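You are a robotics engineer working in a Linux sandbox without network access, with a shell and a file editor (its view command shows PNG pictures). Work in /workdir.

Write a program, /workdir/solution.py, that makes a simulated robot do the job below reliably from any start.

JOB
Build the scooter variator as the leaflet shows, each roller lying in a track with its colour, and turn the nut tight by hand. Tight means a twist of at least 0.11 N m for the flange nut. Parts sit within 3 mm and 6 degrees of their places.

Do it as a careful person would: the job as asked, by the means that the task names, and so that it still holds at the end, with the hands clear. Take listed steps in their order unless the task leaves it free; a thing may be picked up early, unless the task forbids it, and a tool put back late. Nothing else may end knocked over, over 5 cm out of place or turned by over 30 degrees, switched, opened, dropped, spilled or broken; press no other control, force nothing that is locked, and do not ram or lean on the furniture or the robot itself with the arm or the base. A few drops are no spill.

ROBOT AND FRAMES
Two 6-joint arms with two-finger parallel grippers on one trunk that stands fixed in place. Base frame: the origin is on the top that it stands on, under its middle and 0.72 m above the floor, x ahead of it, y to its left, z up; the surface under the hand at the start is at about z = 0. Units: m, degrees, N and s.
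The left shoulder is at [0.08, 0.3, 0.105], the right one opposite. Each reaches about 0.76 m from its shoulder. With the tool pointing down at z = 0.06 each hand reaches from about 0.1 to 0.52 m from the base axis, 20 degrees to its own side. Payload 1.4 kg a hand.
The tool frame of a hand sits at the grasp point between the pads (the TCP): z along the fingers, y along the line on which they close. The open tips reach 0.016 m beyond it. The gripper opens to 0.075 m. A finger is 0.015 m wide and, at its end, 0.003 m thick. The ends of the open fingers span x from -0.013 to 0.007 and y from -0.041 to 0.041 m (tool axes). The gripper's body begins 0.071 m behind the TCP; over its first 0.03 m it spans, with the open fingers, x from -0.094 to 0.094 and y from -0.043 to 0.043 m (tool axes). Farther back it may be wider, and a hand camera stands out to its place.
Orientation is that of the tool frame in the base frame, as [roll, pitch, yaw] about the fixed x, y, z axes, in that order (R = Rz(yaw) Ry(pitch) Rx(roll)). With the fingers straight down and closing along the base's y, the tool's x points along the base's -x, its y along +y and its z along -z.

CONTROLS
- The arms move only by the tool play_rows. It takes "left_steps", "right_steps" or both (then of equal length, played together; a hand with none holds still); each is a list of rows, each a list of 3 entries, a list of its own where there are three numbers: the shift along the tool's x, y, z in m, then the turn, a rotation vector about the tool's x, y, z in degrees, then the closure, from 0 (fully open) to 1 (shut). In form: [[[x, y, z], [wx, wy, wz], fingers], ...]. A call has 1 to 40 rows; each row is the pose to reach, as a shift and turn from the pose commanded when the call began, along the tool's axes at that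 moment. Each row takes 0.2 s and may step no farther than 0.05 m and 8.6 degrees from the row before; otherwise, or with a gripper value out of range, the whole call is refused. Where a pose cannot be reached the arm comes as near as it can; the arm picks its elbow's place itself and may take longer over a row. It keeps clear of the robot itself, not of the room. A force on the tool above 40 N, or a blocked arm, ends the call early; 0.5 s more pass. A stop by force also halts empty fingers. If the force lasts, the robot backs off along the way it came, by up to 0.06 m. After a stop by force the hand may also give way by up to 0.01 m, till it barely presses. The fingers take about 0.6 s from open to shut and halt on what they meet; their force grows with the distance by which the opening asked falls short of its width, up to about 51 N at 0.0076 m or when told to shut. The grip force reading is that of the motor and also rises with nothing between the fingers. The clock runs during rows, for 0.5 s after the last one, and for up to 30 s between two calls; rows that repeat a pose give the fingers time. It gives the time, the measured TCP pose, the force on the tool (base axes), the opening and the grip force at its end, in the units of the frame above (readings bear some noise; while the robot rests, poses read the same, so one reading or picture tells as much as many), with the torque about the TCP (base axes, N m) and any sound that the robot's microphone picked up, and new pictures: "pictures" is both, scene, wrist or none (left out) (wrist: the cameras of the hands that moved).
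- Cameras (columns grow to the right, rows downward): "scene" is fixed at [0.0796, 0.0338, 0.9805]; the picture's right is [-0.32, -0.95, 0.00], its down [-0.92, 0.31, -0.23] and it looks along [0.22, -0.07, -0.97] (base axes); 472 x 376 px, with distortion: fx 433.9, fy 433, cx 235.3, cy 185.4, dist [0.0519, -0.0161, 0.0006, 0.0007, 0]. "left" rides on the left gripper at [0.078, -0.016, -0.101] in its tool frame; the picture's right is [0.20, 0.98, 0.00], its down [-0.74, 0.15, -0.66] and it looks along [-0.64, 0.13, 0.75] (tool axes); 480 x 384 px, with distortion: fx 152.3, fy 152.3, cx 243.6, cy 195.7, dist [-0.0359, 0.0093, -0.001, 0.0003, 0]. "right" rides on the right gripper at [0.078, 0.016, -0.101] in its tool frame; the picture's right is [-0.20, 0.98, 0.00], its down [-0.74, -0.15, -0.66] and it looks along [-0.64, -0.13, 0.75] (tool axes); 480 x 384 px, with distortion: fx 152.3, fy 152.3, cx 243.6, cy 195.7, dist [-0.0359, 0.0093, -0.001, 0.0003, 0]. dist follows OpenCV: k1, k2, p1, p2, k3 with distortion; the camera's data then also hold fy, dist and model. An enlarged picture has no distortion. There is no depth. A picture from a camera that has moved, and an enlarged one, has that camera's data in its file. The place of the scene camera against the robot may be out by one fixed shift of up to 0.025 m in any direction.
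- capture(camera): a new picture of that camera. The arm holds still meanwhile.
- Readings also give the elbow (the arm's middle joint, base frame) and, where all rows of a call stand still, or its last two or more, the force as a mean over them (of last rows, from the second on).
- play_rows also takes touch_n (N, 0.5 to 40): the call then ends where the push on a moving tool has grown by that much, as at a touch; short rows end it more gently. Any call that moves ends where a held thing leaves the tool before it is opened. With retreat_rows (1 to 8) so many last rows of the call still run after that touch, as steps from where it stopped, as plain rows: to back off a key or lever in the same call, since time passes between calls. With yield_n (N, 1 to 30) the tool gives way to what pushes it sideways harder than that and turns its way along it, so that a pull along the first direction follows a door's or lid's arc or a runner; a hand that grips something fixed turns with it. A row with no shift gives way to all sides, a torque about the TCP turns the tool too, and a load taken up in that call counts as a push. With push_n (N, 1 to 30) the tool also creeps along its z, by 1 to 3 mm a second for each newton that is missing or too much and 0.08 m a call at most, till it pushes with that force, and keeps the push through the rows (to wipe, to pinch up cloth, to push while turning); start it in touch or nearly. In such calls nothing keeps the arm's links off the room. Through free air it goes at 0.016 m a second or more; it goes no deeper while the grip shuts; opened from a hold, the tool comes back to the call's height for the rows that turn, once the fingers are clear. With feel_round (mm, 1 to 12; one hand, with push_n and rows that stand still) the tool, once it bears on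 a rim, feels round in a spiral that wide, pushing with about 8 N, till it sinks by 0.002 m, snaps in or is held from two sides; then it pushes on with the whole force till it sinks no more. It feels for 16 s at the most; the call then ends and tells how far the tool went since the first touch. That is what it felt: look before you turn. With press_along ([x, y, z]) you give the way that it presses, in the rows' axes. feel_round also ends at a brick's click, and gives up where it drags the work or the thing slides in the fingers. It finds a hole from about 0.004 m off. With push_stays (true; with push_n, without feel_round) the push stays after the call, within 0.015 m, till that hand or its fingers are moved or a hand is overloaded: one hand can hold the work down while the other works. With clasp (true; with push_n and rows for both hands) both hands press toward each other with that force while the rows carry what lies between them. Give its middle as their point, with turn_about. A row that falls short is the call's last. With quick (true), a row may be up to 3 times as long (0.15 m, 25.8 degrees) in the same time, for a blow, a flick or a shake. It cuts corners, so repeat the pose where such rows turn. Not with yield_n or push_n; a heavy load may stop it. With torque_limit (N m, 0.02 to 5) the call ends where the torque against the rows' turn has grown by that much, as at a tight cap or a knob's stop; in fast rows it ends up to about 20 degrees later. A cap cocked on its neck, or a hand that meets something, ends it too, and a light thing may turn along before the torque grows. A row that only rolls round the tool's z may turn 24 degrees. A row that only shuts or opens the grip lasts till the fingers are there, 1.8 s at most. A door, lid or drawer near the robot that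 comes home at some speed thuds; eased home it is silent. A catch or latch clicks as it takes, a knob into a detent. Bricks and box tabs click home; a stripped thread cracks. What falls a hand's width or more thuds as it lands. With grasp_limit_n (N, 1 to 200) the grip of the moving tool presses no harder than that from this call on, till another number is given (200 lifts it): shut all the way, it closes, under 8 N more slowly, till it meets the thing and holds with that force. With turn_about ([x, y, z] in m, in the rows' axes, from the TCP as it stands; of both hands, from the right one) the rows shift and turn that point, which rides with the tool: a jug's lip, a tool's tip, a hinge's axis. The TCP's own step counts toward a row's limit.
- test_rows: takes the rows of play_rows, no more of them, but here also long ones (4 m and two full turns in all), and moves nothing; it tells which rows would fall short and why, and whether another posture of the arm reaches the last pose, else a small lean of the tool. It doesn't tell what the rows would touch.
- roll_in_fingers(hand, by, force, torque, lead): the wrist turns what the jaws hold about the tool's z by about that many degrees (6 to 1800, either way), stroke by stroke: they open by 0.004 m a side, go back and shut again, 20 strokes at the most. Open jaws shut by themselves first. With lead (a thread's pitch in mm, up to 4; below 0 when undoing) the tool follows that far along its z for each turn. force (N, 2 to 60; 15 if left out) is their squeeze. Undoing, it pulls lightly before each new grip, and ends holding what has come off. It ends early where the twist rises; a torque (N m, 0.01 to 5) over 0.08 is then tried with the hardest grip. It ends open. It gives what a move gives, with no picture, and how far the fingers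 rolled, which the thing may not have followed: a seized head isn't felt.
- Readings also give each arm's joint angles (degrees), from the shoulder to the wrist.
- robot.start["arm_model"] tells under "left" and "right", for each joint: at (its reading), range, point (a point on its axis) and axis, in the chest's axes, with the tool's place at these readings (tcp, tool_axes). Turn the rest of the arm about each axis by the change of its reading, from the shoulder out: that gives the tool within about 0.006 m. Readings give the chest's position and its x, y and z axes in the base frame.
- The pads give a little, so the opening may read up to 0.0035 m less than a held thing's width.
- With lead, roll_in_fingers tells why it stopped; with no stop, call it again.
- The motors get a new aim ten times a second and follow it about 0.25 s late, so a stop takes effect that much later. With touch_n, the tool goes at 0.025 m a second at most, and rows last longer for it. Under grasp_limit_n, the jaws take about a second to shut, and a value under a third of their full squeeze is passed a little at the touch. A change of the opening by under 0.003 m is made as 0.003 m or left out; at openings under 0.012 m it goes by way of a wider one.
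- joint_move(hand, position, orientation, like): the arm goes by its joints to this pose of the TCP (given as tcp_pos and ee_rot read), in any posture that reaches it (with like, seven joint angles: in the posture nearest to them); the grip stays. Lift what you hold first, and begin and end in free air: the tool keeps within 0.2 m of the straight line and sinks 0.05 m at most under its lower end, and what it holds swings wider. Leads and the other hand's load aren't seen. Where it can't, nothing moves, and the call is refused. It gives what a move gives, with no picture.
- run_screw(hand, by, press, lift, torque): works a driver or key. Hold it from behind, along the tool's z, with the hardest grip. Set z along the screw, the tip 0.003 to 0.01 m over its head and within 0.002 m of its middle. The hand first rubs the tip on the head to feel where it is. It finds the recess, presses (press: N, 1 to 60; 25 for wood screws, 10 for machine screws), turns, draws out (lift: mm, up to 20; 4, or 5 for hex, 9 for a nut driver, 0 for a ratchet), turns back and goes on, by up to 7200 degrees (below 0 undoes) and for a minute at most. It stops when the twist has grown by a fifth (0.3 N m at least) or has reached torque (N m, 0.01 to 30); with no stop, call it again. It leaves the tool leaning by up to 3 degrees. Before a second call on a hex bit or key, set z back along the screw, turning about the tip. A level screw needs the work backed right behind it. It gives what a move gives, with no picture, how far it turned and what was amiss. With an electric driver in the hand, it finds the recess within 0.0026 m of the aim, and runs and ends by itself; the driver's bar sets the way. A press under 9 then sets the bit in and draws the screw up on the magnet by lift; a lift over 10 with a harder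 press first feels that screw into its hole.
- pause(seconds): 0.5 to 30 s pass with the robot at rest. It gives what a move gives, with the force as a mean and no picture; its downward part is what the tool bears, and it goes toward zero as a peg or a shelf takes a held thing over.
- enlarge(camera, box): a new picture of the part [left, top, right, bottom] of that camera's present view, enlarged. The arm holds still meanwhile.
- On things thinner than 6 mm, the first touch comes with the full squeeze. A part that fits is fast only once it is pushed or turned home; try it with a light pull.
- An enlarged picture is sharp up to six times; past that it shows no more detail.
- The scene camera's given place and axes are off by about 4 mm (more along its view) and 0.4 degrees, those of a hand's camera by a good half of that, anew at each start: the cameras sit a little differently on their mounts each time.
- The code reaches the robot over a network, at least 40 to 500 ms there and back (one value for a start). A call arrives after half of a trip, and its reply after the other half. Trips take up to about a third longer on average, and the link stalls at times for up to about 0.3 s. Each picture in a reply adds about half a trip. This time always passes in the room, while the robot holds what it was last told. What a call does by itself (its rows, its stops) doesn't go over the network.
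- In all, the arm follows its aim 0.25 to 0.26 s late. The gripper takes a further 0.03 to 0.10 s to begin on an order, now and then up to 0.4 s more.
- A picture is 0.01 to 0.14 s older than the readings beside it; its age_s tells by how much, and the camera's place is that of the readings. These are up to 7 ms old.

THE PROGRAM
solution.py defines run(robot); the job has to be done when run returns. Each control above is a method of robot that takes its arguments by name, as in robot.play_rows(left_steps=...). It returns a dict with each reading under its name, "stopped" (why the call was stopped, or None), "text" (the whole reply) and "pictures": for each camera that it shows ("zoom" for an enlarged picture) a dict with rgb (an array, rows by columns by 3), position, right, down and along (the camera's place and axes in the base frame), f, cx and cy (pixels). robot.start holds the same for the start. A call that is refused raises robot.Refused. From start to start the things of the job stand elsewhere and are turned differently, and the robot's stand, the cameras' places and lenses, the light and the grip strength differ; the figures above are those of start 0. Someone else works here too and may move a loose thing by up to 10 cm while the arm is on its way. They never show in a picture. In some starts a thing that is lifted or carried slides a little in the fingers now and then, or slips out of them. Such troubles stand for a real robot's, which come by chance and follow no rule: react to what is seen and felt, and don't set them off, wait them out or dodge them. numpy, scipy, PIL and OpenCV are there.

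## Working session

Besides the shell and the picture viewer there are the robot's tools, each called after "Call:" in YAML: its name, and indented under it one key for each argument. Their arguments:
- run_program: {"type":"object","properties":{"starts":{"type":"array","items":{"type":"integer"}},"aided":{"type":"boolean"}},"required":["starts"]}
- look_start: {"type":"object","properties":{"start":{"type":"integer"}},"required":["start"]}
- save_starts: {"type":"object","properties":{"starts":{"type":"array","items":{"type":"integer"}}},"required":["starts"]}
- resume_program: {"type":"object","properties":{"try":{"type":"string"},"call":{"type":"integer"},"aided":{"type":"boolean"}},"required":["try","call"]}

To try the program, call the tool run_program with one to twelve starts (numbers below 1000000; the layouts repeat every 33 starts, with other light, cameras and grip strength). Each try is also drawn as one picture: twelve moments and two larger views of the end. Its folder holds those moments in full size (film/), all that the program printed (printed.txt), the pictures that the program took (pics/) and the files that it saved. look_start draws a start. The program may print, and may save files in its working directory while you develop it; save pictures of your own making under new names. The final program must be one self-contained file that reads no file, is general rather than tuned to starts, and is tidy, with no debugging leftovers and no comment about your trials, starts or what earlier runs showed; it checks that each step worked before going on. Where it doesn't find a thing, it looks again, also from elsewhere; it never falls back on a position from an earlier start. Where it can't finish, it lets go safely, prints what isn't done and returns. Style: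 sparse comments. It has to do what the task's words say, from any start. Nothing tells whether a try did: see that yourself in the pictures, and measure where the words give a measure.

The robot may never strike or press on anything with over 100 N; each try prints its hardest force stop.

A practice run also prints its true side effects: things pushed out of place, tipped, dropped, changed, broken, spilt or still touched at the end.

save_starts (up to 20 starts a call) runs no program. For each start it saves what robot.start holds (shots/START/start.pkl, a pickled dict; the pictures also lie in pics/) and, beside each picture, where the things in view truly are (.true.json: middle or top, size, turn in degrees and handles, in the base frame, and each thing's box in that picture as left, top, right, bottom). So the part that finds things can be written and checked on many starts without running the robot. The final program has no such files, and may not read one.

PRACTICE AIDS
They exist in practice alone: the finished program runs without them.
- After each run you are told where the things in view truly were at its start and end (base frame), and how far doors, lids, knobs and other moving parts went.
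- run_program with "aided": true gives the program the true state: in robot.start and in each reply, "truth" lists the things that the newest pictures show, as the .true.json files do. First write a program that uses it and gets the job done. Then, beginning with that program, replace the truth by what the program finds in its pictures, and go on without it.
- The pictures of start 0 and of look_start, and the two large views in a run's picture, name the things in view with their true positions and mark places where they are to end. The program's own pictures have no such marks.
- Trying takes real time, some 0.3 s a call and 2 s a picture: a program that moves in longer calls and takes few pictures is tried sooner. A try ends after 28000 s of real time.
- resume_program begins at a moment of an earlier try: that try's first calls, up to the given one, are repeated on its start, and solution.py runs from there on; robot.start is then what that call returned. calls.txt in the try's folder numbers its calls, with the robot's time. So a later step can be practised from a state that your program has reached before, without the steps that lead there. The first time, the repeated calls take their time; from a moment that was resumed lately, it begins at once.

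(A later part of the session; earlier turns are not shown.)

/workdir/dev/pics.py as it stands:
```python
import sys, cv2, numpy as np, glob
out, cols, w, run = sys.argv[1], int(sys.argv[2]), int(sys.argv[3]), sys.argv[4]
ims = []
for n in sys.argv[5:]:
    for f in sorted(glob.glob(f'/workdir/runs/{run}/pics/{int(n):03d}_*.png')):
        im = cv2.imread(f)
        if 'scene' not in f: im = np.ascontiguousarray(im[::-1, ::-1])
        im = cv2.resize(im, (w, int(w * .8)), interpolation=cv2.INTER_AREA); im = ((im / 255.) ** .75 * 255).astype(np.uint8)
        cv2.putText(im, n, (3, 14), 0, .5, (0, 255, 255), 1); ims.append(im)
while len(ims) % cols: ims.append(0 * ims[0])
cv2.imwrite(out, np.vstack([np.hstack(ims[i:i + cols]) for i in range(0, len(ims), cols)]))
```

Call:
run_program:
  starts: [632,633,634,635,636,637,638,639,640,641,642,643]
  aided: false

```text
start 632: the program ran to its end; ended at 1135 s after 947 calls; force stops 0; side effects: none; picture: runs/081_start632/film.png
truly, at the start (base frame, m): long steel sleeve middle [0.217, -0.033, 0.019], turned 23.0 degrees; red roller middle [0.223, 0.358, 0.019], turned -147.0 degrees; red roller middle [0.253, 0.312, 0.019], turned -147.0 degrees; red roller middle [0.283, 0.266, 0.019], turned -147.0 degrees; green roller middle [0.385, 0.369, 0.019], turned 179.0 degrees; green roller middle [0.384, 0.314, 0.019], turned 179.0 degrees; green roller middle [0.382, 0.259, 0.019], turned 179.0 degrees; notched ramp plate middle [0.445, -0.114, 0.006], turned -115.0 degrees; white slide piece middle [0.264, 0.011, 0.009], turned -73.0 degrees; white slide piece middle [0.479, 0.166, 0.009], turned 20.0 degrees; short black spacer middle [0.249, -0.163, 0.004], turned -42.0 degrees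; flange nut middle [0.471, 0.017, 0.006], turned -130.0 degrees; grooved roller strip middle [0.383, 0.314, 0.006], turned -91.0 degrees; grooved roller strip middle [0.253, 0.312, 0.006], turned -57.0 degrees; leaflet middle [0.624, 0.1, 0.133], turned -90.0 degrees; belt spray can middle [0.675, 0.6, 0.095], turned -65.0 degrees
truly, at the end (base frame, m): long steel sleeve middle [0.295, 0.1, 0.043], turned 36.0 degrees; red roller middle [0.295, 0.076, 0.053], turned -89.0 degrees; red roller middle [0.316, 0.112, 0.053], turned 30.0 degrees; red roller middle [0.273, 0.112, 0.053], turned 150.0 degrees; green roller middle [0.316, 0.088, 0.053], turned -31.0 degrees; green roller middle [0.274, 0.088, 0.053], turned -150.0 degrees; green roller middle [0.295, 0.125, 0.053], turned -90.0 degrees; notched ramp plate middle [0.295, 0.1, 0.068], turned -91.0 degrees; white slide piece middle [0.317, 0.137, 0.067], turned 60.0 degrees; white slide piece middle [0.316, 0.062, 0.067], turned -60.0 degrees; white slide piece middle [0.253, 0.1, 0.067], turned 180.0 degrees; short black spacer middle [0.295, 0.1, 0.078], turned 120.0 degrees; flange nut middle [0.295, 0.1, 0.088], turned -152.0 degrees; grooved roller strip middle [0.253, 0.312, 0.006], turned -57.0 degrees; grooved roller strip middle [0.383, 0.314, 0.006], turned -91.0 degrees
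The variator is built and its nut is tight.

start 633: the program ran to its end; ended at 1113 s after 866 calls; force stops 0; side effects: none; picture: runs/081_start633/film.png
truly, at the start (base frame, m): long steel sleeve middle [0.24, 0.126, 0.019], turned 51.0 degrees; red roller middle [0.188, 0.3, 0.019], turned -175.0 degrees; red roller middle [0.193, 0.246, 0.019], turned -175.0 degrees; red roller middle [0.198, 0.191, 0.019], turned -175.0 degrees; green roller middle [0.406, 0.259, 0.019], turned -173.0 degrees; green roller middle [0.413, 0.205, 0.019], turned -173.0 degrees; green roller middle [0.42, 0.15, 0.019], turned -173.0 degrees; notched ramp plate middle [0.352, -0.374, 0.006], turned 65.0 degrees; white slide piece middle [0.412, 0.032, 0.009], turned -88.0 degrees; white slide piece middle [0.298, -0.264, 0.009], turned 32.0 degrees; white slide piece middle [0.169, -0.104, 0.009], turned -40.0 degrees; short black spacer middle [0.185, 0.009, 0.004], turned 150.0 degrees; flange nut middle [0.222, -0.255, 0.006], turned -44.0 degrees; grooved roller strip middle [0.413, 0.205, 0.006], turned -83.0 degrees; grooved roller strip middle [0.193, 0.246, 0.006], turned -85.0 degrees; leaflet middle [0.576, 0.025, 0.133], turned -87.0 degrees
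truly, at the end (base frame, m): long steel sleeve middle [0.295, 0.0, 0.043], turned 171.0 degrees; red roller middle [0.295, -0.024, 0.053], turned -90.0 degrees; red roller middle [0.273, 0.012, 0.053], turned 150.0 degrees; red roller middle [0.316, 0.012, 0.053], turned 30.0 degrees; green roller middle [0.274, -0.012, 0.053], turned -150.0 degrees; green roller middle [0.295, 0.024, 0.053], turned -93.0 degrees; green roller middle [0.316, -0.012, 0.053], turned -31.0 degrees; notched ramp plate middle [0.295, 0.0, 0.068], turned 30.0 degrees; white slide piece middle [0.317, 0.037, 0.067], turned 60.0 degrees; white slide piece middle [0.316, -0.036, 0.067], turned -61.0 degrees; white slide piece middle [0.253, 0.0, 0.067], turned -180.0 degrees; short black spacer middle [0.295, 0.0, 0.078], turned -76.0 degrees; flange nut middle [0.295, 0.0, 0.088], turned -151.0 degrees; grooved roller strip middle [0.192, 0.246, 0.006], turned -85.0 degrees; grooved roller strip middle [0.413, 0.205, 0.006], turned -83.0 degrees
The variator is built and its nut is tight.

start 634: the program ran to its end; ended at 1102 s after 871 calls; force stops 0; side effects: none; picture: runs/081_start634/film.png
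truly, at the start (base frame, m): long steel sleeve middle [0.255, -0.253, 0.019], turned 118.0 degrees; red roller middle [0.147, 0.19, 0.019], turned -176.0 degrees; red roller middle [0.151, 0.136, 0.019], turned -176.0 degrees; red roller middle [0.154, 0.081, 0.019], turned -176.0 degrees; green roller middle [0.382, 0.308, 0.019], turned -173.0 degrees; green roller middle [0.389, 0.253, 0.019], turned -173.0 degrees; green roller middle [0.396, 0.198, 0.019], turned -173.0 degrees; notched ramp plate middle [0.431, -0.347, 0.006], turned 72.0 degrees; white slide piece middle [0.337, -0.318, 0.009], turned 20.0 degrees; white slide piece middle [0.105, -0.19, 0.009], turned -167.0 degrees; white slide piece middle [0.162, -0.332, 0.009], turned -88.0 degrees; short black spacer middle [0.413, -0.116, 0.004], turned -96.0 degrees; flange nut middle [0.323, -0.123, 0.006], turned -121.0 degrees; grooved roller strip middle [0.389, 0.253, 0.006], turned -83.0 degrees; grooved roller strip middle [0.15, 0.136, 0.006], turned -86.0 degrees; leaflet middle [0.576, 0.019, 0.133], turned -83.0 degrees
truly, at the end (base frame, m): long steel sleeve middle [0.295, 0.0, 0.043], turned 144.0 degrees; red roller middle [0.295, -0.024, 0.053], turned -89.0 degrees; red roller middle [0.273, 0.012, 0.053], turned 150.0 degrees; red roller middle [0.317, 0.012, 0.053], turned 30.0 degrees; green roller middle [0.274, -0.012, 0.053], turned -150.0 degrees; green roller middle [0.295, 0.024, 0.053], turned 90.0 degrees; green roller middle [0.315, -0.012, 0.053], turned -30.0 degrees; notched ramp plate middle [0.295, 0.0, 0.068], turned 149.0 degrees; white slide piece middle [0.316, -0.036, 0.067], turned -60.0 degrees; white slide piece middle [0.316, 0.036, 0.067], turned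 60.0 degrees; white slide piece middle [0.253, 0.0, 0.067], turned 180.0 degrees; short black spacer middle [0.295, 0.0, 0.078], turned 142.0 degrees; flange nut middle [0.295, 0.0, 0.088], turned -149.0 degrees; grooved roller strip middle [0.389, 0.253, 0.006], turned -83.0 degrees; grooved roller strip middle [0.15, 0.136, 0.006], turned -86.0 degrees
The variator is built and its nut is tight.

start 635: the program ran to its end; ended at 1234 s after 973 calls; force stops 0; side effects: none; picture: runs/081_start635/film.png
truly, at the start (base frame, m): long steel sleeve middle [0.414, 0.096, 0.019], turned 171.0 degrees; red roller middle [0.223, 0.329, 0.019], turned 165.0 degrees; red roller middle [0.209, 0.275, 0.019], turned 165.0 degrees; red roller middle [0.195, 0.222, 0.019], turned 165.0 degrees; green roller middle [0.367, 0.334, 0.019], turned 168.0 degrees; green roller middle [0.355, 0.28, 0.019], turned 168.0 degrees; green roller middle [0.344, 0.226, 0.019], turned 168.0 degrees; notched ramp plate middle [0.256, -0.178, 0.006], turned -147.0 degrees; white slide piece middle [0.206, 0.028, 0.009], turned 121.0 degrees; white slide piece middle [0.115, 0.072, 0.009], turned -27.0 degrees; white slide piece middle [0.429, 0.136, 0.009], turned -146.0 degrees; short black spacer middle [0.161, -0.037, 0.004], turned 2.0 degrees; flange nut middle [0.277, -0.329, 0.006], turned 124.0 degrees; grooved roller strip middle [0.355, 0.28, 0.006], turned -102.0 degrees; grooved roller strip middle [0.208, 0.275, 0.006], turned -105.0 degrees; leaflet middle [0.602, 0.062, 0.133], turned -91.0 degrees
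truly, at the end (base frame, m): long steel sleeve middle [0.295, 0.05, 0.043], turned 156.0 degrees; red roller middle [0.295, 0.025, 0.053], turned -89.0 degrees; red roller middle [0.316, 0.062, 0.053], turned 30.0 degrees; green roller middle [0.316, 0.038, 0.053], turned -30.0 degrees; green roller middle [0.295, 0.074, 0.053], turned 90.0 degrees; green roller middle [0.274, 0.038, 0.053], turned -150.0 degrees; notched ramp plate middle [0.295, 0.05, 0.068], turned 30.0 degrees; white slide piece middle [0.316, 0.014, 0.067], turned -61.0 degrees; white slide piece middle [0.316, 0.086, 0.067], turned 60.0 degrees; white slide piece middle [0.253, 0.05, 0.067], turned 180.0 degrees; short black spacer middle [0.295, 0.05, 0.078], turned 27.0 degrees; flange nut middle [0.295, 0.05, 0.088], turned -31.0 degrees; grooved roller strip middle [0.208, 0.275, 0.006], turned -105.0 degrees; grooved roller strip middle [0.355, 0.28, 0.006], turned -102.0 degrees
Setback: the spacer slipped
The variator is built and its nut is tight.

start 636: the program ran to its end; ended at 1441 s after 921 calls; force stops 0; side effects: none; picture: runs/081_start636/film.png
truly, at the start (base frame, m): long steel sleeve middle [0.336, -0.316, 0.019], turned -17.0 degrees; red roller middle [0.142, 0.252, 0.019], turned 179.0 degrees; red roller middle [0.141, 0.197, 0.019], turned 179.0 degrees; red roller middle [0.14, 0.142, 0.019], turned 179.0 degrees; green roller middle [0.404, 0.29, 0.019], turned -165.0 degrees; green roller middle [0.418, 0.237, 0.019], turned -165.0 degrees; green roller middle [0.432, 0.183, 0.019], turned -165.0 degrees; notched ramp plate middle [0.024, -0.134, 0.006], turned -69.0 degrees; white slide piece middle [0.203, 0.036, 0.009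], turned 99.0 degrees; white slide piece middle [0.399, -0.247, 0.009], turned -151.0 degrees; white slide piece middle [0.267, -0.254, 0.009], turned 34.0 degrees; short black spacer middle [0.428, 0.031, 0.004], turned 101.0 degrees; flange nut middle [0.186, -0.153, 0.006], turned -32.0 degrees; grooved roller strip middle [0.418, 0.236, 0.006], turned -75.0 degrees; grooved roller strip middle [0.141, 0.197, 0.006], turned -91.0 degrees; leaflet middle [0.607, 0.029, 0.133], turned -88.0 degrees
truly, at the end (base frame, m): red roller middle [0.295, -0.024, 0.053], turned -88.0 degrees; red roller middle [0.274, 0.013, 0.053], turned 150.0 degrees; red roller middle [0.316, 0.012, 0.053], turned 29.0 degrees; green roller middle [0.274, -0.012, 0.053], turned -150.0 degrees; green roller middle [0.295, 0.024, 0.053], turned -90.0 degrees; green roller middle [0.316, -0.012, 0.053], turned -30.0 degrees; notched ramp plate middle [0.295, 0.0, 0.068], turned 29.0 degrees; white slide piece middle [0.317, 0.036, 0.067], turned 60.0 degrees; white slide piece middle [0.253, 0.0, 0.067], turned 180.0 degrees; white slide piece middle [0.316, -0.036, 0.067], turned -60.0 degrees; short black spacer middle [0.295, 0.0, 0.078], turned 99.0 degrees; flange nut middle [0.295, 0.0, 0.088], turned -152.0 degrees; grooved roller strip middle [0.141, 0.197, 0.006], turned -91.0 degrees; grooved roller strip middle [0.418, 0.236, 0.006], turned -75.0 degrees
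The variator is built and its nut is tight.

start 637: the program ran to its end; ended at 1204 s after 838 calls; force stops 0; side effects: none; picture: runs/081_start637/film.png
truly, at the start (base frame, m): long steel sleeve middle [0.279, -0.457, 0.019], turned -56.0 degrees; red roller middle [0.1, 0.029, 0.019], turned -140.0 degrees; red roller middle [0.135, -0.014, 0.019], turned -140.0 degrees; red roller middle [0.17, -0.056, 0.019], turned -140.0 degrees; green roller middle [0.358, 0.12, 0.019], turned -178.0 degrees; green roller middle [0.36, 0.065, 0.019], turned -178.0 degrees; green roller middle [0.361, 0.01, 0.019], turned -178.0 degrees; notched ramp plate middle [0.443, -0.139, 0.006], turned -2.0 degrees; white slide piece middle [0.168, -0.24, 0.009], turned 87.0 degrees; white slide piece middle [0.28, -0.543, 0.009], turned -123.0 degrees; white slide piece middle [0.356, -0.524, 0.009], turned -160.0 degrees; short black spacer middle [0.333, -0.397, 0.004], turned -116.0 degrees; leaflet middle [0.618, -0.179, 0.133], turned -90.0 degrees; grooved roller strip middle [0.359, 0.065, 0.006], turned -88.0 degrees; belt spray can middle [0.675, 0.3, 0.095], turned -65.0 degrees; grooved roller strip middle [0.135, -0.014, 0.006], turned -50.0 degrees
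truly, at the end (base frame, m): long steel sleeve middle [0.295, -0.2, 0.043], turned -13.0 degrees; red roller middle [0.317, -0.188, 0.053], turned 29.0 degrees; red roller middle [0.295, -0.224, 0.053], turned -90.0 degrees; red roller middle [0.274, -0.188, 0.053], turned 151.0 degrees; green roller middle [0.316, -0.213, 0.053], turned 150.0 degrees; green roller middle [0.295, -0.176, 0.053], turned 90.0 degrees; green roller middle [0.274, -0.212, 0.053], turned -150.0 degrees; notched ramp plate middle [0.295, -0.2, 0.068], turned 149.0 degrees; white slide piece middle [0.316, -0.164, 0.067], turned 60.0 degrees; white slide piece middle [0.316, -0.237, 0.067], turned -60.0 degrees; white slide piece middle [0.253, -0.2, 0.067], turned 179.0 degrees; short black spacer middle [0.295, -0.2, 0.078], turned -72.0 degrees; flange nut middle [0.295, -0.2, 0.088], turned 90.0 degrees
Setback: the slide piece is not where it was
The variator is built and its nut is tight.

start 638: the program ran to its end; ended at 1325 s after 858 calls; force stops 0; side effects: none; picture: runs/081_start638/film.png
truly, at the start (base frame, m): long steel sleeve middle [0.207, -0.208, 0.019], turned -178.0 degrees; red roller middle [0.22, 0.103, 0.019], turned 160.0 degrees; red roller middle [0.2, 0.051, 0.019], turned 160.0 degrees; red roller middle [0.181, 0.0, 0.019], turned 160.0 degrees; green roller middle [0.399, 0.102, 0.019], turned -162.0 degrees; green roller middle [0.417, 0.049, 0.019], turned -162.0 degrees; green roller middle [0.434, -0.003, 0.019], turned -162.0 degrees; notched ramp plate middle [0.34, -0.39, 0.006], turned 82.0 degrees; white slide piece middle [0.201, -0.354, 0.009], turned 68.0 degrees; white slide piece middle [0.386, -0.291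, 0.009], turned 31.0 degrees; white slide piece middle [0.145, -0.181, 0.009], turned 156.0 degrees; short black spacer middle [0.394, -0.227, 0.004], turned -124.0 degrees; flange nut middle [0.165, -0.474, 0.006], turned 168.0 degrees; grooved roller strip middle [0.416, 0.049, 0.006], turned -72.0 degrees; leaflet middle [0.618, -0.115, 0.133], turned -90.0 degrees; belt spray can middle [0.675, 0.4, 0.095], turned -65.0 degrees
truly, at the end (base frame, m): red roller middle [0.316, -0.087, 0.053], turned 30.0 degrees; red roller middle [0.295, -0.125, 0.053], turned -91.0 degrees; red roller middle [0.274, -0.088, 0.053], turned 148.0 degrees; green roller middle [0.295, -0.076, 0.053], turned -90.0 degrees; green roller middle [0.316, -0.112, 0.053], turned -29.0 degrees; notched ramp plate middle [0.295, -0.1, 0.068], turned -91.0 degrees; white slide piece middle [0.317, -0.063, 0.067], turned 60.0 degrees; white slide piece middle [0.316, -0.136, 0.067], turned -61.0 degrees; white slide piece middle [0.253, -0.1, 0.067], turned -180.0 degrees; short black spacer middle [0.295, -0.1, 0.078], turned -81.0 degrees; flange nut middle [0.295, -0.1, 0.088], turned 150.0 degrees
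The variator is built and its nut is tight.

start 639: the program ran to its end; ended at 1029 s after 858 calls; force stops 0; side effects: none; picture: runs/081_start639/film.png
truly, at the start (base frame, m): long steel sleeve middle [0.41, 0.052, 0.019], turned 113.0 degrees; red roller middle [0.198, 0.151, 0.019], turned 157.0 degrees; red roller middle [0.176, 0.1, 0.019], turned 157.0 degrees; red roller middle [0.155, 0.05, 0.019], turned 157.0 degrees; green roller middle [0.415, 0.3, 0.019], turned -176.0 degrees; green roller middle [0.418, 0.245, 0.019], turned -176.0 degrees; green roller middle [0.422, 0.191, 0.019], turned -176.0 degrees; notched ramp plate middle [0.408, -0.154, 0.006], turned -75.0 degrees; white slide piece middle [0.258, -0.115, 0.009], turned -112.0 degrees; white slide piece middle [0.207, -0.196, 0.009], turned 104.0 degrees; white slide piece middle [0.298, -0.371, 0.009], turned -10.0 degrees; short black spacer middle [0.145, -0.384, 0.004], turned -109.0 degrees; flange nut middle [0.17, -0.025, 0.006], turned -140.0 degrees; grooved roller strip middle [0.418, 0.245, 0.006], turned -86.0 degrees; leaflet middle [0.596, 0.057, 0.133], turned -88.0 degrees; grooved roller strip middle [0.176, 0.1, 0.006], turned -113.0 degrees
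truly, at the end (base frame, m): long steel sleeve middle [0.295, 0.0, 0.043], turned 99.0 degrees; red roller middle [0.274, 0.012, 0.053], turned 150.0 degrees; red roller middle [0.317, 0.012, 0.053], turned -150.0 degrees; red roller middle [0.295, -0.024, 0.053], turned -88.0 degrees; green roller middle [0.274, -0.012, 0.053], turned -150.0 degrees; green roller middle [0.295, 0.024, 0.053], turned 90.0 degrees; green roller middle [0.316, -0.012, 0.053], turned -30.0 degrees; notched ramp plate middle [0.295, 0.0, 0.068], turned 149.0 degrees; white slide piece middle [0.317, 0.037, 0.067], turned 60.0 degrees; white slide piece middle [0.253, 0.0, 0.067], turned -180.0 degrees; white slide piece middle [0.316, -0.036, 0.067], turned -61.0 degrees; short black spacer middle [0.295, 0.0, 0.078], turned 175.0 degrees; flange nut middle [0.295, 0.0, 0.088], turned 90.0 degrees; grooved roller strip middle [0.418, 0.245, 0.006], turned -86.0 degrees; grooved roller strip middle [0.176, 0.1, 0.006], turned -113.0 degrees
The variator is built and its nut is tight.

start 640: the program ran to its end; ended at 1267 s after 849 calls; force stops 0; side effects: none; picture: runs/081_start640/film.png
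truly, at the start (base frame, m): long steel sleeve middle [0.265, -0.044, 0.019], turned 20.0 degrees; red roller middle [0.213, 0.392, 0.019], turned -170.0 degrees; red roller middle [0.222, 0.337, 0.019], turned -170.0 degrees; red roller middle [0.231, 0.283, 0.019], turned -170.0 degrees; green roller middle [0.301, 0.346, 0.019], turned -172.0 degrees; green roller middle [0.309, 0.292, 0.019], turned -172.0 degrees; green roller middle [0.317, 0.237, 0.019], turned -172.0 degrees; notched ramp plate middle [0.398, -0.096, 0.006], turned 10.0 degrees; white slide piece middle [0.064, 0.041, 0.009], turned 175.0 degrees; white slide piece middle [0.405, 0.146, 0.009], turned 108.0 degrees; white slide piece middle [0.392, 0.08, 0.009], turned 175.0 degrees; short black spacer middle [0.379, -0.255, 0.004], turned 67.0 degrees; flange nut middle [0.161, -0.048, 0.006], turned 77.0 degrees; grooved roller strip middle [0.309, 0.292, 0.006], turned -82.0 degrees; grooved roller strip middle [0.222, 0.337, 0.006], turned -80.0 degrees; leaflet middle [0.573, 0.066, 0.133], turned -91.0 degrees
truly, at the end (base frame, m): long steel sleeve middle [0.245, 0.1, 0.043], turned -130.0 degrees; red roller middle [0.245, 0.075, 0.053], turned -90.0 degrees; red roller middle [0.267, 0.112, 0.053], turned 30.0 degrees; green roller middle [0.245, 0.125, 0.053], turned -89.0 degrees; green roller middle [0.223, 0.088, 0.053], turned 29.0 degrees; green roller middle [0.266, 0.088, 0.053], turned -30.0 degrees; notched ramp plate middle [0.245, 0.1, 0.068], turned -91.0 degrees; white slide piece middle [0.266, 0.063, 0.067], turned -61.0 degrees; white slide piece middle [0.266, 0.136, 0.067], turned 60.0 degrees; white slide piece middle [0.202, 0.1, 0.067], turned 180.0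 degrees; short black spacer middle [0.245, 0.1, 0.078], turned -25.0 degrees; flange nut middle [0.245, 0.1, 0.088], turned -32.0 degrees; grooved roller strip middle [0.222, 0.337, 0.006], turned -80.0 degrees; grooved roller strip middle [0.309, 0.292, 0.006], turned -82.0 degrees
The variator is built and its nut is tight.

start 641: the program ran to its end; ended at 1004 s after 825 calls; force stops 0; side effects: none; picture: runs/081_start641/film.png
truly, at the start (base frame, m): long steel sleeve middle [0.172, -0.179, 0.019], turned -80.0 degrees; red roller middle [0.188, 0.482, 0.019], turned 179.0 degrees; red roller middle [0.187, 0.427, 0.019], turned 179.0 degrees; red roller middle [0.186, 0.372, 0.019], turned 179.0 degrees; green roller middle [0.428, 0.497, 0.019], turned 169.0 degrees; green roller middle [0.417, 0.443, 0.019], turned 169.0 degrees; green roller middle [0.406, 0.389, 0.019], turned 169.0 degrees; notched ramp plate middle [0.393, -0.138, 0.006], turned 107.0 degrees; white slide piece middle [0.36, 0.318, 0.009], turned 67.0 degrees; white slide piece middle [0.187, 0.097, 0.009], turned 152.0 degrees; white slide piece middle [0.377, 0.081, 0.009], turned -180.0 degrees; short black spacer middle [0.498, 0.2, 0.004], turned -96.0 degrees; flange nut middle [0.366, 0.027, 0.006], turned -169.0 degrees; grooved roller strip middle [0.187, 0.427, 0.006], turned -91.0 degrees; grooved roller strip middle [0.417, 0.443, 0.006], turned -101.0 degrees
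truly, at the end (base frame, m): red roller middle [0.274, 0.212, 0.053], turned 151.0 degrees; red roller middle [0.295, 0.176, 0.053], turned -90.0 degrees; red roller middle [0.315, 0.212, 0.053], turned 28.0 degrees; green roller middle [0.316, 0.188, 0.053], turned -30.0 degrees; green roller middle [0.295, 0.224, 0.053], turned 89.0 degrees; green roller middle [0.274, 0.188, 0.053], turned -150.0 degrees; notched ramp plate middle [0.295, 0.2, 0.068], turned 150.0 degrees; white slide piece middle [0.316, 0.164, 0.067], turned -60.0 degrees; white slide piece middle [0.317, 0.237, 0.067], turned 59.0 degrees; white slide piece middle [0.253, 0.2, 0.067], turned 180.0 degrees; short black spacer middle [0.295, 0.2, 0.078], turned -111.0 degrees; flange nut middle [0.295, 0.2, 0.088], turned -89.0 degrees; grooved roller strip middle [0.187, 0.427, 0.006], turned -91.0 degrees; grooved roller strip middle [0.417, 0.443, 0.006], turned -101.0 degrees
The variator is built and its nut is tight.

start 642: the program ran to its end; ended at 1309 s after 860 calls; force stops 0; side effects: none; picture: runs/081_start642/film.png
truly, at the start (base frame, m): long steel sleeve middle [0.356, -0.087, 0.019], turned -125.0 degrees; red roller middle [0.13, 0.196, 0.019], turned 155.0 degrees; red roller middle [0.107, 0.146, 0.019], turned 155.0 degrees; red roller middle [0.084, 0.096, 0.019], turned 155.0 degrees; green roller middle [0.401, 0.226, 0.019], turned 160.0 degrees; green roller middle [0.382, 0.174, 0.019], turned 160.0 degrees; green roller middle [0.363, 0.122, 0.019], turned 160.0 degrees; notched ramp plate middle [0.328, -0.263, 0.006], turned -94.0 degrees; white slide piece middle [0.214, 0.116, 0.009], turned -156.0 degrees; white slide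 piece middle [0.306, -0.13, 0.009], turned 72.0 degrees; white slide piece middle [0.362, -0.04, 0.009], turned 15.0 degrees; short black spacer middle [0.177, -0.162, 0.004], turned -146.0 degrees; flange nut middle [0.114, -0.233, 0.006], turned -127.0 degrees; grooved roller strip middle [0.382, 0.174, 0.006], turned -110.0 degrees; leaflet middle [0.554, -0.097, 0.133], turned -91.0 degrees; belt spray can middle [0.625, 0.5, 0.095], turned -65.0 degrees
truly, at the end (base frame, m): long steel sleeve middle [0.245, 0.0, 0.043], turned -124.0 degrees; red roller middle [0.245, -0.024, 0.053], turned -90.0 degrees; red roller middle [0.224, 0.012, 0.053], turned 150.0 degrees; red roller middle [0.267, 0.012, 0.053], turned 30.0 degrees; green roller middle [0.245, 0.024, 0.053], turned 90.0 degrees; green roller middle [0.224, -0.012, 0.053], turned -150.0 degrees; green roller middle [0.266, -0.012, 0.053], turned -31.0 degrees; notched ramp plate middle [0.245, 0.0, 0.068], turned 149.0 degrees; white slide piece middle [0.266, 0.036, 0.067], turned 60.0 degrees; white slide piece middle [0.266, -0.036, 0.067], turned -61.0 degrees; white slide piece middle [0.203, 0.0, 0.067], turned -180.0 degrees; short black spacer middle [0.245, 0.0, 0.078], turned -28.0 degrees; flange nut middle [0.245, 0.0, 0.088], turned 150.0 degrees; grooved roller strip middle [0.106, 0.146, 0.006], turned -115.0 degrees; grooved roller strip middle [0.382, 0.174, 0.006], turned -110.0 degrees
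The variator is built and its nut is tight.

start 643: the program ran to its end; ended at 1450 s after 939 calls; force stops 0; side effects: none; picture: runs/081_start643/film.png
truly, at the start (base frame, m): long steel sleeve middle [0.258, -0.108, 0.019], turned -101.0 degrees; red roller middle [0.232, 0.354, 0.019], turned 155.0 degrees; red roller middle [0.209, 0.304, 0.019], turned 155.0 degrees; red roller middle [0.186, 0.254, 0.019], turned 155.0 degrees; green roller middle [0.383, 0.378, 0.019], turned 152.0 degrees; green roller middle [0.357, 0.329, 0.019], turned 152.0 degrees; green roller middle [0.331, 0.281, 0.019], turned 152.0 degrees; notched ramp plate middle [0.349, -0.289, 0.006], turned 157.0 degrees; white slide piece middle [0.183, -0.028, 0.009], turned -82.0 degrees; white slide piece middle [0.426, 0.127, 0.009], turned 105.0 degrees; white slide piece middle [0.304, -0.034, 0.009], turned -53.0 degrees; flange nut middle [0.136, 0.049, 0.006], turned -64.0 degrees; grooved roller strip middle [0.357, 0.329, 0.006], turned -118.0 degrees; grooved roller strip middle [0.209, 0.304, 0.006], turned -115.0 degrees; leaflet middle [0.587, -0.004, 0.133], turned -92.0 degrees; belt spray can middle [0.675, 0.6, 0.095], turned -65.0 degrees
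truly, at the end (base frame, m): long steel sleeve middle [0.295, 0.1, 0.043], turned -71.0 degrees; red roller middle [0.274, 0.112, 0.053], turned -30.0 degrees; red roller middle [0.317, 0.112, 0.053], turned -150.0 degrees; red roller middle [0.295, 0.076, 0.053], turned -89.0 degrees; green roller middle [0.316, 0.089, 0.053], turned -30.0 degrees; green roller middle [0.295, 0.124, 0.053], turned 90.0 degrees; green roller middle [0.274, 0.088, 0.053], turned -150.0 degrees; notched ramp plate middle [0.295, 0.1, 0.068], turned 29.0 degrees; white slide piece middle [0.316, 0.136, 0.067], turned 60.0 degrees; white slide piece middle [0.253, 0.1, 0.067], turned 180.0 degrees; white slide piece middle [0.316, 0.064, 0.067], turned -61.0 degrees; short black spacer middle [0.295, 0.1, 0.078], turned -130.0 degrees; flange nut middle [0.295, 0.1, 0.088], turned -32.0 degrees; grooved roller strip middle [0.209, 0.304, 0.006], turned -115.0 degrees; grooved roller strip middle [0.357, 0.329, 0.006], turned -118.0 degrees
The variator is built and its nut is tight.
```

```bash
cd /workdir && cat dev/overfix.py && for r in "635 0.295 0.05" "636 0.295 0.0" "638 0.295 -0.1" "640 0.245 0.1" "641 0.295 0.2"; do set -- $r; echo $1; python dev/overfix.py view/h.png 081_start$1 $2 $3 0 1 1 | cut -c1-1500; done
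```

```text
"""Sheet of the zoomed pictures whose camera looks at the fixture: python dev/overfix.py OUT RUN cx cy first last step"""
import sys, json, glob, cv2, numpy as np
out, run = sys.argv[1:3]
c = np.array([float(sys.argv[3]), float(sys.argv[4]), 0.055])
rows = []
for f in sorted(glob.glob(f'/workdir/runs/{run}/pics/*.json')):
    if 'true' in f: continue
    d = json.load(open(f))
    if 'position' not in d: continue
    R = np.array([d['right'], d['down'], d['along']]); p = R @ (c - np.array(d['position']))
    if p[2] <= 0.05 or p[2] > 0.35: continue
    im = cv2.imread(f[:-5] + '.png'); h, w = im.shape[:2]
    u, v = p[:2] / p[2] * d['f'] + [d['cx'], d['cy']]
    r = 0.056 / p[2] * d['f']
    if abs(u - w / 2) < 0.15 * w and abs(v - h / 2) < 0.2 * h and 0.2 * h < r < 0.6 * h:
        rows.append((f.split('/')[-1][:3], im))
print(len(rows), [n for n, _ in rows])
ims = []
for n, im in rows[int(sys.argv[5]):int(sys.argv[6]):int(sys.argv[7])]:
    im = np.ascontiguousarray(im[::-1, ::-1]); im = cv2.resize(im, (400, 320), interpolation=cv2.INTER_AREA)
    im = ((im / 255.) ** .75 * 255).astype(np.uint8); cv2.putText(im, n, (3, 14), 0, .5, (0, 255, 255), 1); ims.append(im)
while len(ims) % 4: ims.append(0 * ims[0])
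cv2.imwrite(out, np.vstack([np.hstack(ims[i:i + 4]) for i in range(0, len(ims), 4)]))
635
81 ['042', '051', '054', '068', '070', '073', '075', '077', '080', '100', '101', '102', '130', '142', '147', '154', '178', '200', '204', '207', '217', '244', '255', '266', '288', '300', '309', '333', '337', '340', '349', '370', '383', '391', '417', '427', '436', '461', '467', '468', '486', '487', '494', '495', '521', '522', '544', '564', '572', '596', '619', '623', '644', '667', '674', '681', '686', '709', '762', '768', '792', '817', '836', '854', '856', '863', '876', '883', '892', '904', '911', '919', '926', '935', '943', '950', '959', '967', '975', '982', '989']
636
81 ['045', '048', '053', '056', '058', '068', '070', '075', '080', '135', '146', '171', '198', '202', '224', '248', '254', '261', '285', '296', '304', '327', '331', '345', '369', '376', '379', '383', '392', '414', '425', '433', '455', '456', '460', '461', '470', '471', '477', '478', '506', '507', '526', '541', '549', '552', '580', '604', '612', '637', '668', '687', '692', '715', '735', '742', '747', '768', '792', '795', '811', '813', '818', '826', '834', '842', '852', '860', '868', '878', '885', '894', '902', '911', '918', '925', '934', '944', '953', '962', '977']
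638
71 ['027', '055', '060', '063', '065', '068', '070', '073', '124', '130', '156', '181', '186', '202', '224', '238', '259', '282', '287', '296', '317', '322', '328', '335', '345', '368', '372', '400', '425', '429', '440', '463', '469', '477', '506', '507', '527', '531', '554', '574', '579', '603', '623', '627', '650', '670', '676', '696', '716', '724', '743', '745', '749', '757', '766', '774', '783', '791', '804', '812', '821', '830', '838', '846', '856', '864', '872', '880', '889', '897', '913']
640
79 ['033', '038', '041', '044', '046', '049', '052', '061', '064', '066', '069', '125', '128', '152', '176', '185', '195', '207', '229', '234', '249', '272', '294', '300', '308', '329', '333', '341', '363', '368', '378', '399', '403', '411', '435', '436', '444', '445', '449', '450', '475', '476', '498', '502', '525', '549', '566', '590', '614', '619', '623', '646', '667', '672', '692', '715', '718', '725', '742', '744', '748', '756', '764', '774', '782', '791', '799', '806', '814', '821', '830', '838', '848', '857', '866', '873', '880', '887', '904']
641
70 ['040', '043', '045', '048', '051', '060', '062', '067', '070', '131', '137', '141', '166', '189', '193', '203', '225', '230', '239', '261', '265', '273', '295', '303', '312', '335', '339', '347', '370', '376', '385', '405', '414', '422', '452', '473', '484', '509', '530', '547', '572', '592', '599', '622', '641', '651', '672', '693', '699', '716', '718', '722', '730', '739', '746', '755', '764', '771', '781', '789', '796', '804', '814', '821', '830', '837', '845', '853', '861', '874']
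```

```bash
cd /workdir && python dev/pics.py view/a.png 4 320 081_start635 154 427 436 989 && python dev/pics.py view/b.png 4 320 081_start636 146 425 433 977 && python dev/pics.py view/c.png 4 320 081_start638 130 425 429 913 && python dev/pics.py view/d.png 4 320 081_start640 128 403 411 904 && python dev/pics.py view/e.png 4 320 081_start641 141 405 414 874 && python -c "
import cv2,numpy as np
cv2.imwrite('view/z.png',np.vstack([cv2.imread(f'view/{c}.png') for c in 'abcde']))"
```

```text
(no output)
```

View /workdir/view/z.png

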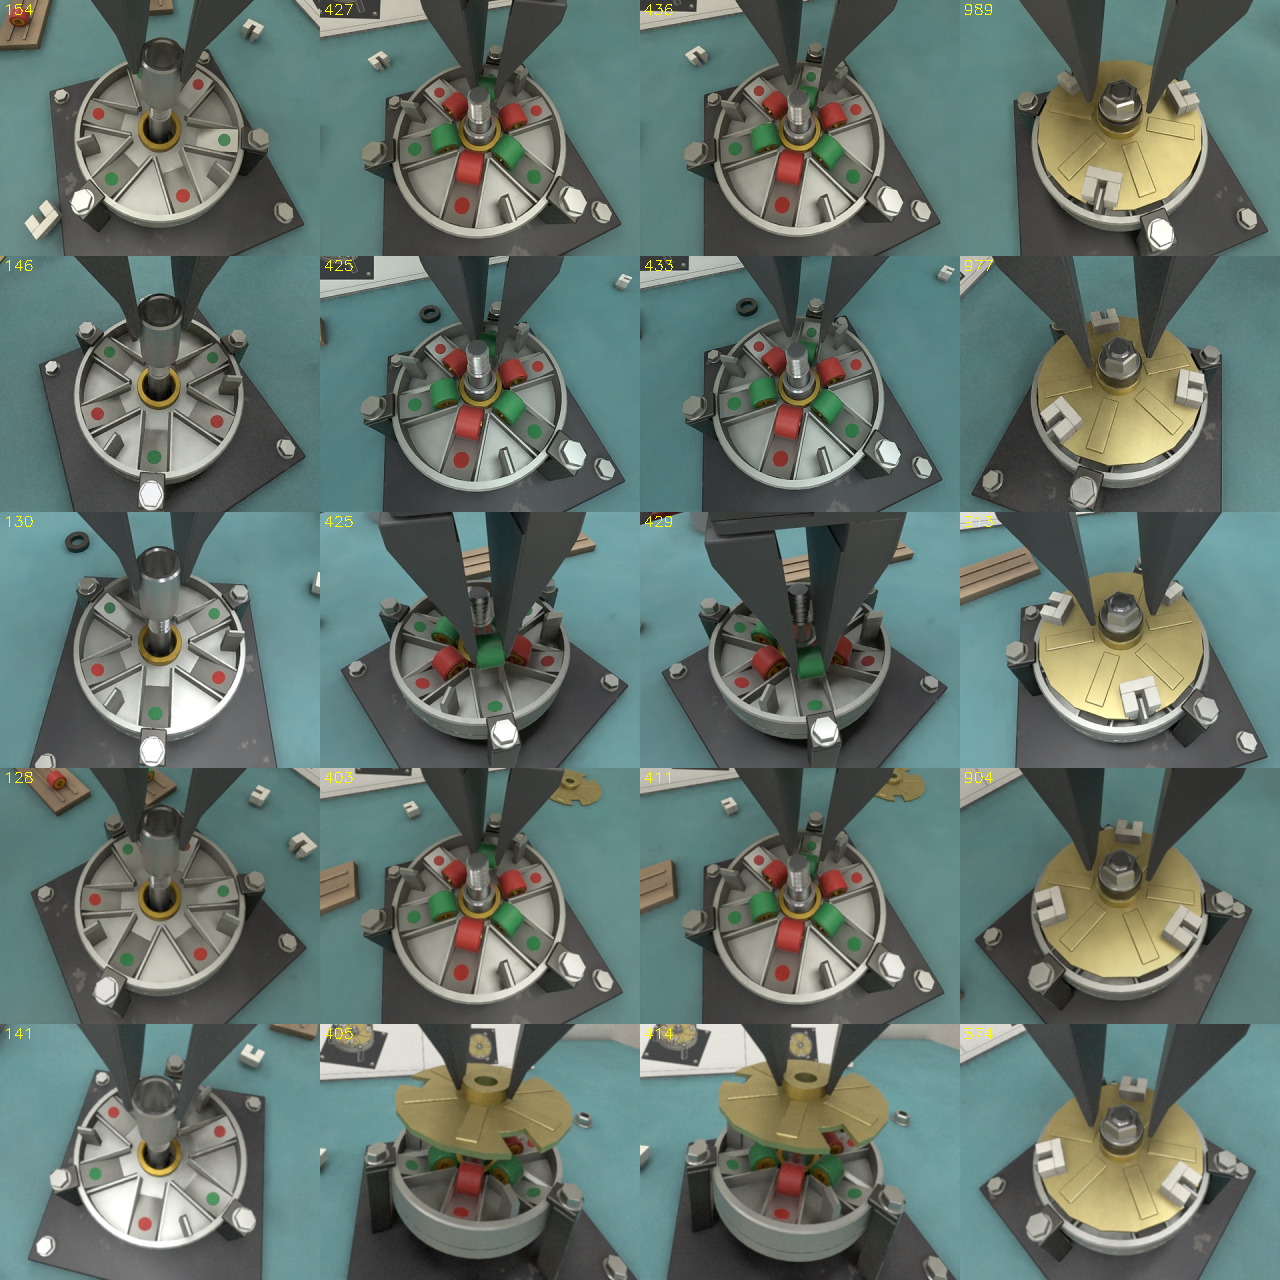

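```bash
cd /workdir && python dev/pics.py view/a.png 3 420 081_start638 156 440 463 && python dev/pics.py view/b.png 3 420 081_start641 166 376 385 && python -c "
import cv2,numpy as np
cv2.imwrite('view/z.png',np.vstack([cv2.imread(f'view/{c}.png') for c in 'ab']))"
```

```text
(no output)
```

View /workdir/view/z.png

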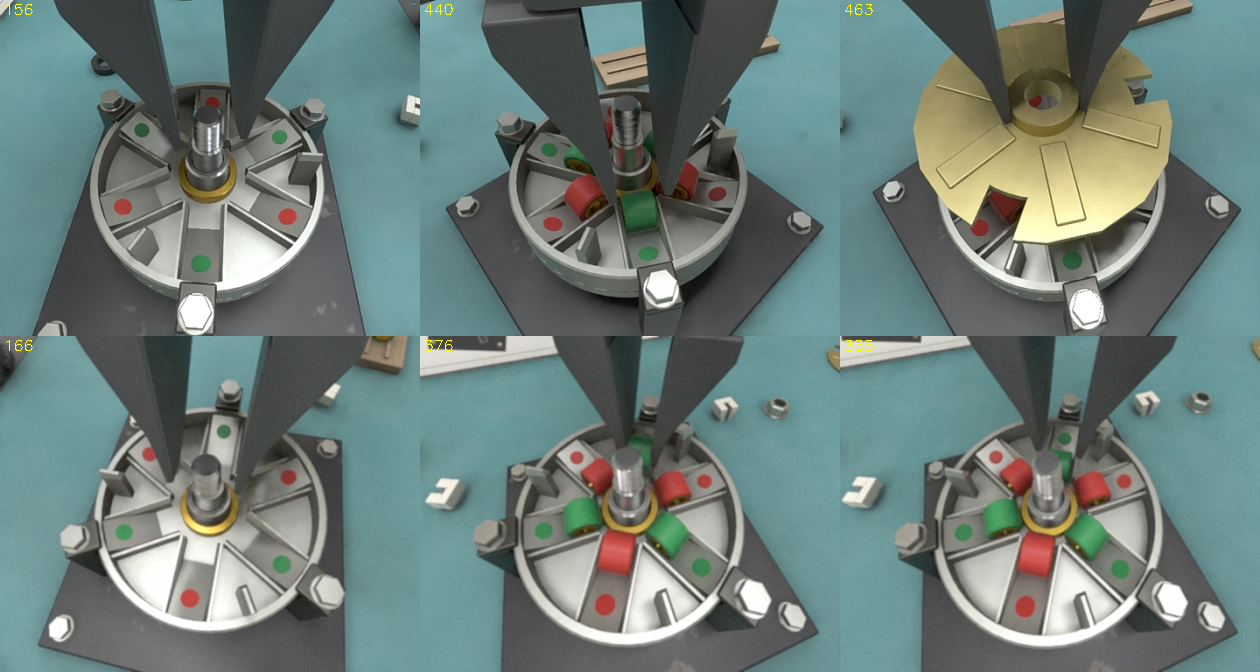

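```bash
cd /workdir && for s in 635 637; do echo == $s; cat runs/081_start$s/printed.txt; grep -n "capture" runs/081_start$s/calls.txt | tr '\n' ';'; echo; ls runs/081_start$s/pics | grep "scene.png" | tr '\n' ' '; echo; done; sed -n 1,160p src/35_arm.py
```

```text
== 635
Setback: the spacer slipped
The variator is built and its nut is tight.
19:19 21.1 s capture;22:22 30.1 s capture;28:28 47.3 s capture;35:35 63.1 s capture;52:52 96.7 s capture;68:68 122.5 s capture;85:85 132.0 s capture;686:686 762.5 s capture;
000_scene.png 022_scene.png 085_scene.png 735_scene.png 
== 637
Setback: the slide piece is not where it was
The variator is built and its nut is tight.
19:19 23.6 s capture;22:22 32.6 s capture;28:28 52.0 s capture;45:45 88.3 s capture;61:61 130.5 s capture;73:73 140.7 s capture;84:84 148.4 s capture;429:429 556.3 s capture;
000_scene.png 022_scene.png 077_scene.png 470_scene.png 
# ---------------------------------------------------------------- arms

OPEN = 0.075
LOOKOUT = (-25, 15, 80)


class Arm(Eye):
    """Moves by joint angles, which it turns into rows; q is where the joints read, aim where they are told to be."""

    def __init__(self, robot, side, calibration):
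        super().__init__(robot, side, calibration)
        self.outward = 1 if side == "left" else -1
        self.base = shift(*robot.start["chest position"]) @ shift(0.06, 0.3 * self.outward)
        self.rest = np.r_[60 * self.outward, LOOKOUT, 0, 0]
        self.note(robot.start)
        self.mount = inverse(chain(self.base, self.q)[-1]) @ self.lens.stated
        self.slot = calibration.enrol(Linkage.DOUBT)
        self.aim, self.closure = self.q, 0.0
        self.load, self.width, self.grasped, self.depth_bias = None, 0.0, None, None

    def note(self, reply):
        rot = Rotation.from_euler("xyz", reply[self.name + "_ee_rot"], degrees=True).as_matrix()
        self.q = solve(self.base, pose(rot, reply[self.name + "_tcp_pos"]))
        self.opening, self.twist = reply[self.name + "_gripper_width"], reply[self.name + "_torque"][2]
        self.posture = list(reply[self.name + "_joint angles"])
        return reply

    def linkage(self, state=None):
        return Linkage(self.base, self.mount, (self.calibration.state if state is None else state)[self.slot])

    def tool(self):
        return self.linkage().tool(self.q)

    def camera(self, state=None):
        linkage = self.linkage(state)
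        return linkage.tool(self.q) @ linkage.mount

    def blockers(self):
        """The fingers and what they hold."""
        tool = inverse(self.linkage().mount)
        held = [(self.load.kind.shape, tool @ self.load.pose, 1 * MM)] if self.load else []
        return [(finger_shape(self.opening), tool, 1 * MM)] + held

    def anchor(self):
        """Makes the commanded pose known again."""
        T = chain(self.base, self.aim)[-1]
        angles = Rotation.from_matrix(T[:3, :3]).as_euler("xyz", degrees=True)
        with suppress(self.robot.Refused):
            self.note(self.robot.joint_move(hand=self.name, position=T[:3, 3].tolist(), orientation=angles.tolist(),
                                            like=self.posture))

    def play(self, waypoints, pace=0.035, **options):
        aims = [self.aim]
        for q in np.clip(waypoints, LOW, HIGH):
            tools = chain(self.base, np.linspace(aims[-1], q, 11))[-1]
            steps = np.array([between(a, b) for a, b in zip(tools, tools[1:])])
            rows = int(10 * max(norm(steps[:, :3]).max() / pace, norm(steps[:, 3:]).max() / (7.5 * DEG))) + 1
            aims += list(np.linspace(aims[-1], q, rows + 1)[1:])
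        aims = np.array(aims[1:])
        for first in range(0, len(aims), 40):
            here, some = chain(self.base, self.aim)[-1], aims[first:first + 40]
            steps = [between(here, T) for T in chain(self.base, some)[-1]]
            rows = [[s[:3].tolist(), (s[3:] / DEG).tolist(), self.closure] for s in steps]
            reply = self.note(self.robot.play_rows(**{self.name + "_steps": rows}, **options))
            self.aim, refused = some[-1], "out of reach" in reply["text"]
            if reply["stopped"] or refused:
                self.aim = self.q
                self.anchor()
            if self.load and self.opening < self.width - 5 * MM:
                kind, self.load = self.load.kind, None
                raise Setback(f"the {kind.name} slipped")
            if refused:
                dbg('REFUSED', reply['text'][:200], self.q.round())
                raise Setback(f"the {self.name} arm can't get there")
            if reply["stopped"] and "torque_limit" not in options:
                raise Setback(f"the {self.name} arm was {reply['stopped']}")
        return reply

    def follow(self, waypoints):
        """Passes through the waypoints without cutting their corners."""
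        return self.play([q for q in waypoints for _ in range(2)][:-1], pace=0.04 if self.load is None else 0.025)

    def glide(self, *tools):
        """Goes to poses near by in straight lines."""
        linkage = self.linkage()
        path = [linkage.tool(self.aim)]
        for tool in tools:
            step = between(path[-1], tool)
            n = 1 + int(max(norm(step[:3]) / 0.012, norm(step[3:]) / (6 * DEG)))
            path += [path[-1] @ motion(step * k / n) for k in range(1, n + 1)]
        q = linkage.joints(np.array(path[1:]))
        if leeway(q).min() < -3:
            raise Setback(f"the {self.name} arm can't get there")
        self.play(q)

    def nudge(self, step):
        self.glide(shift(*step) @ self.linkage().tool(self.aim))

    def miss(self, tool, point):
        """How far a point of the tool's frame, and the aim for it, are from where that pose has it."""
        return [apply(tool, point) - apply(self.linkage().tool(q), point) for q in (self.q, self.aim)]

    def settle(self, tool, point, tolerance):
        """Works against the joints' friction until the point is in place."""
        for _ in range(16):
            miss, aimed = self.miss(tool, point)
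            if norm(miss[:2]) < tolerance and abs(miss[2]) < 1.5 * MM:
                break
            if norm(miss - aimed) > 0.022:
                raise Setback(f"something holds the {self.name} hand up")
            self.nudge(miss * [0.7, 0.7, 0.5])

    def lower(self, tool, point, step=2.5 * MM, lag=11 * MM):
        """Comes down to a pose, holding its course, or till something bears the tool. Gives how far short it ends."""
        for _ in range(120):
            miss, aimed = self.miss(tool, point)
            if miss[2] > -0.4 * MM or aimed[2] - miss[2] > lag:
                break
            side = np.clip(0.7 * miss - aimed, -6 * MM, 6 * MM) + aimed
            self.nudge([*side[:2], np.clip(0.7 * miss[2], -step, -0.8 * MM)])
        return -miss[2]

    def press(self, tool, point, lag):
        """Goes down a guide, giving way sideways, till it is there or lags that much. Gives how far short it ends."""
        for _ in range(60):
            miss, aimed = self.miss(tool, point)
            trail = aimed[2] - miss[2]
            if miss[2] > -0.4 * MM or trail > lag:
                break
            down = np.clip(0.7 * miss[2], -5 * MM, -1.5 * MM)
            self.nudge([*(aimed - 0.7 * miss)[:2], down])
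        return -miss[2]

    def grip(self, opening, **options):
        self.closure = float(np.clip(1 - opening / OPEN, 0, 1))
        return self.play([self.aim], **options)

    def measure_fingers(self):
        """Learns where the camera sits against the fingers."""
        def model(state):
            return inverse(self.linkage(state).mount)

        for opening in 0.024, OPEN:
            self.grip(opening)
            picture, shape = self.zoom(apply(self.tool(), -0.006 * Z), 0.022 + opening / 2.6), finger_shape(opening)
            T, covariance = self.calibration.expect(model)
            carry = adjoint(inverse(T))
            noise = spread([0.1, 0.1, 0.3 if opening == OPEN else 2], 0.05)
            start = search(picture, shape, [T], 0.007)[0][1]
            fit = Fit([picture], shape, start, T, covariance + carry @ noise @ carry.T, reach=8)
            if fit.share > 0.5:
                self.calibration.learn(model, fit, noise)
        return fit.share > 0.5
```

```bash
cd /workdir && ls runs/081_start635/pics | grep png | awk -F_ '$1>=712 && $1<=762' | tr '\n' ' '; echo; ls runs/081_start637/pics | grep png | awk -F_ '$1>=455 && $1<=480' | tr '\n' ' '; python - <<'E'
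import glob,os,subprocess
def nums(run,a,b): return [str(n) for n in sorted(int(os.path.basename(f).split('_')[0]) for f in glob.glob(f'/workdir/runs/{run}/pics/*.png')) if a<=n<=b]
a=nums('081_start635',700,735)[-4:]+nums('081_start635',736,760)[:1]
b=['77']+nums('081_start637',440,470)[-2:]+nums('081_start637',471,490)[:2]
subprocess.run(['python','dev/pics.py','view/a.png','5','300','081_start635',*a]); subprocess.run(['python','dev/pics.py','view/b.png','5','300','081_start637',*b])
import cv2,numpy as np
cv2.imwrite('view/z.png',np.vstack([cv2.imread(f'view/{c}.png') for c in 'ab']))
E
```

```text
715_zoom.png 718_zoom.png 727_zoom.png 729_zoom.png 735_scene.png 736_zoom.png 739_zoom.png 741_zoom.png 757_zoom.png 759_zoom.png 761_zoom.png 762_zoom.png 
463_zoom.png 464_zoom.png 467_zoom.png 470_scene.png 471_zoom.png 473_zoom.png 474_zoom.png 477_zoom.png 479_zoom.png 
```

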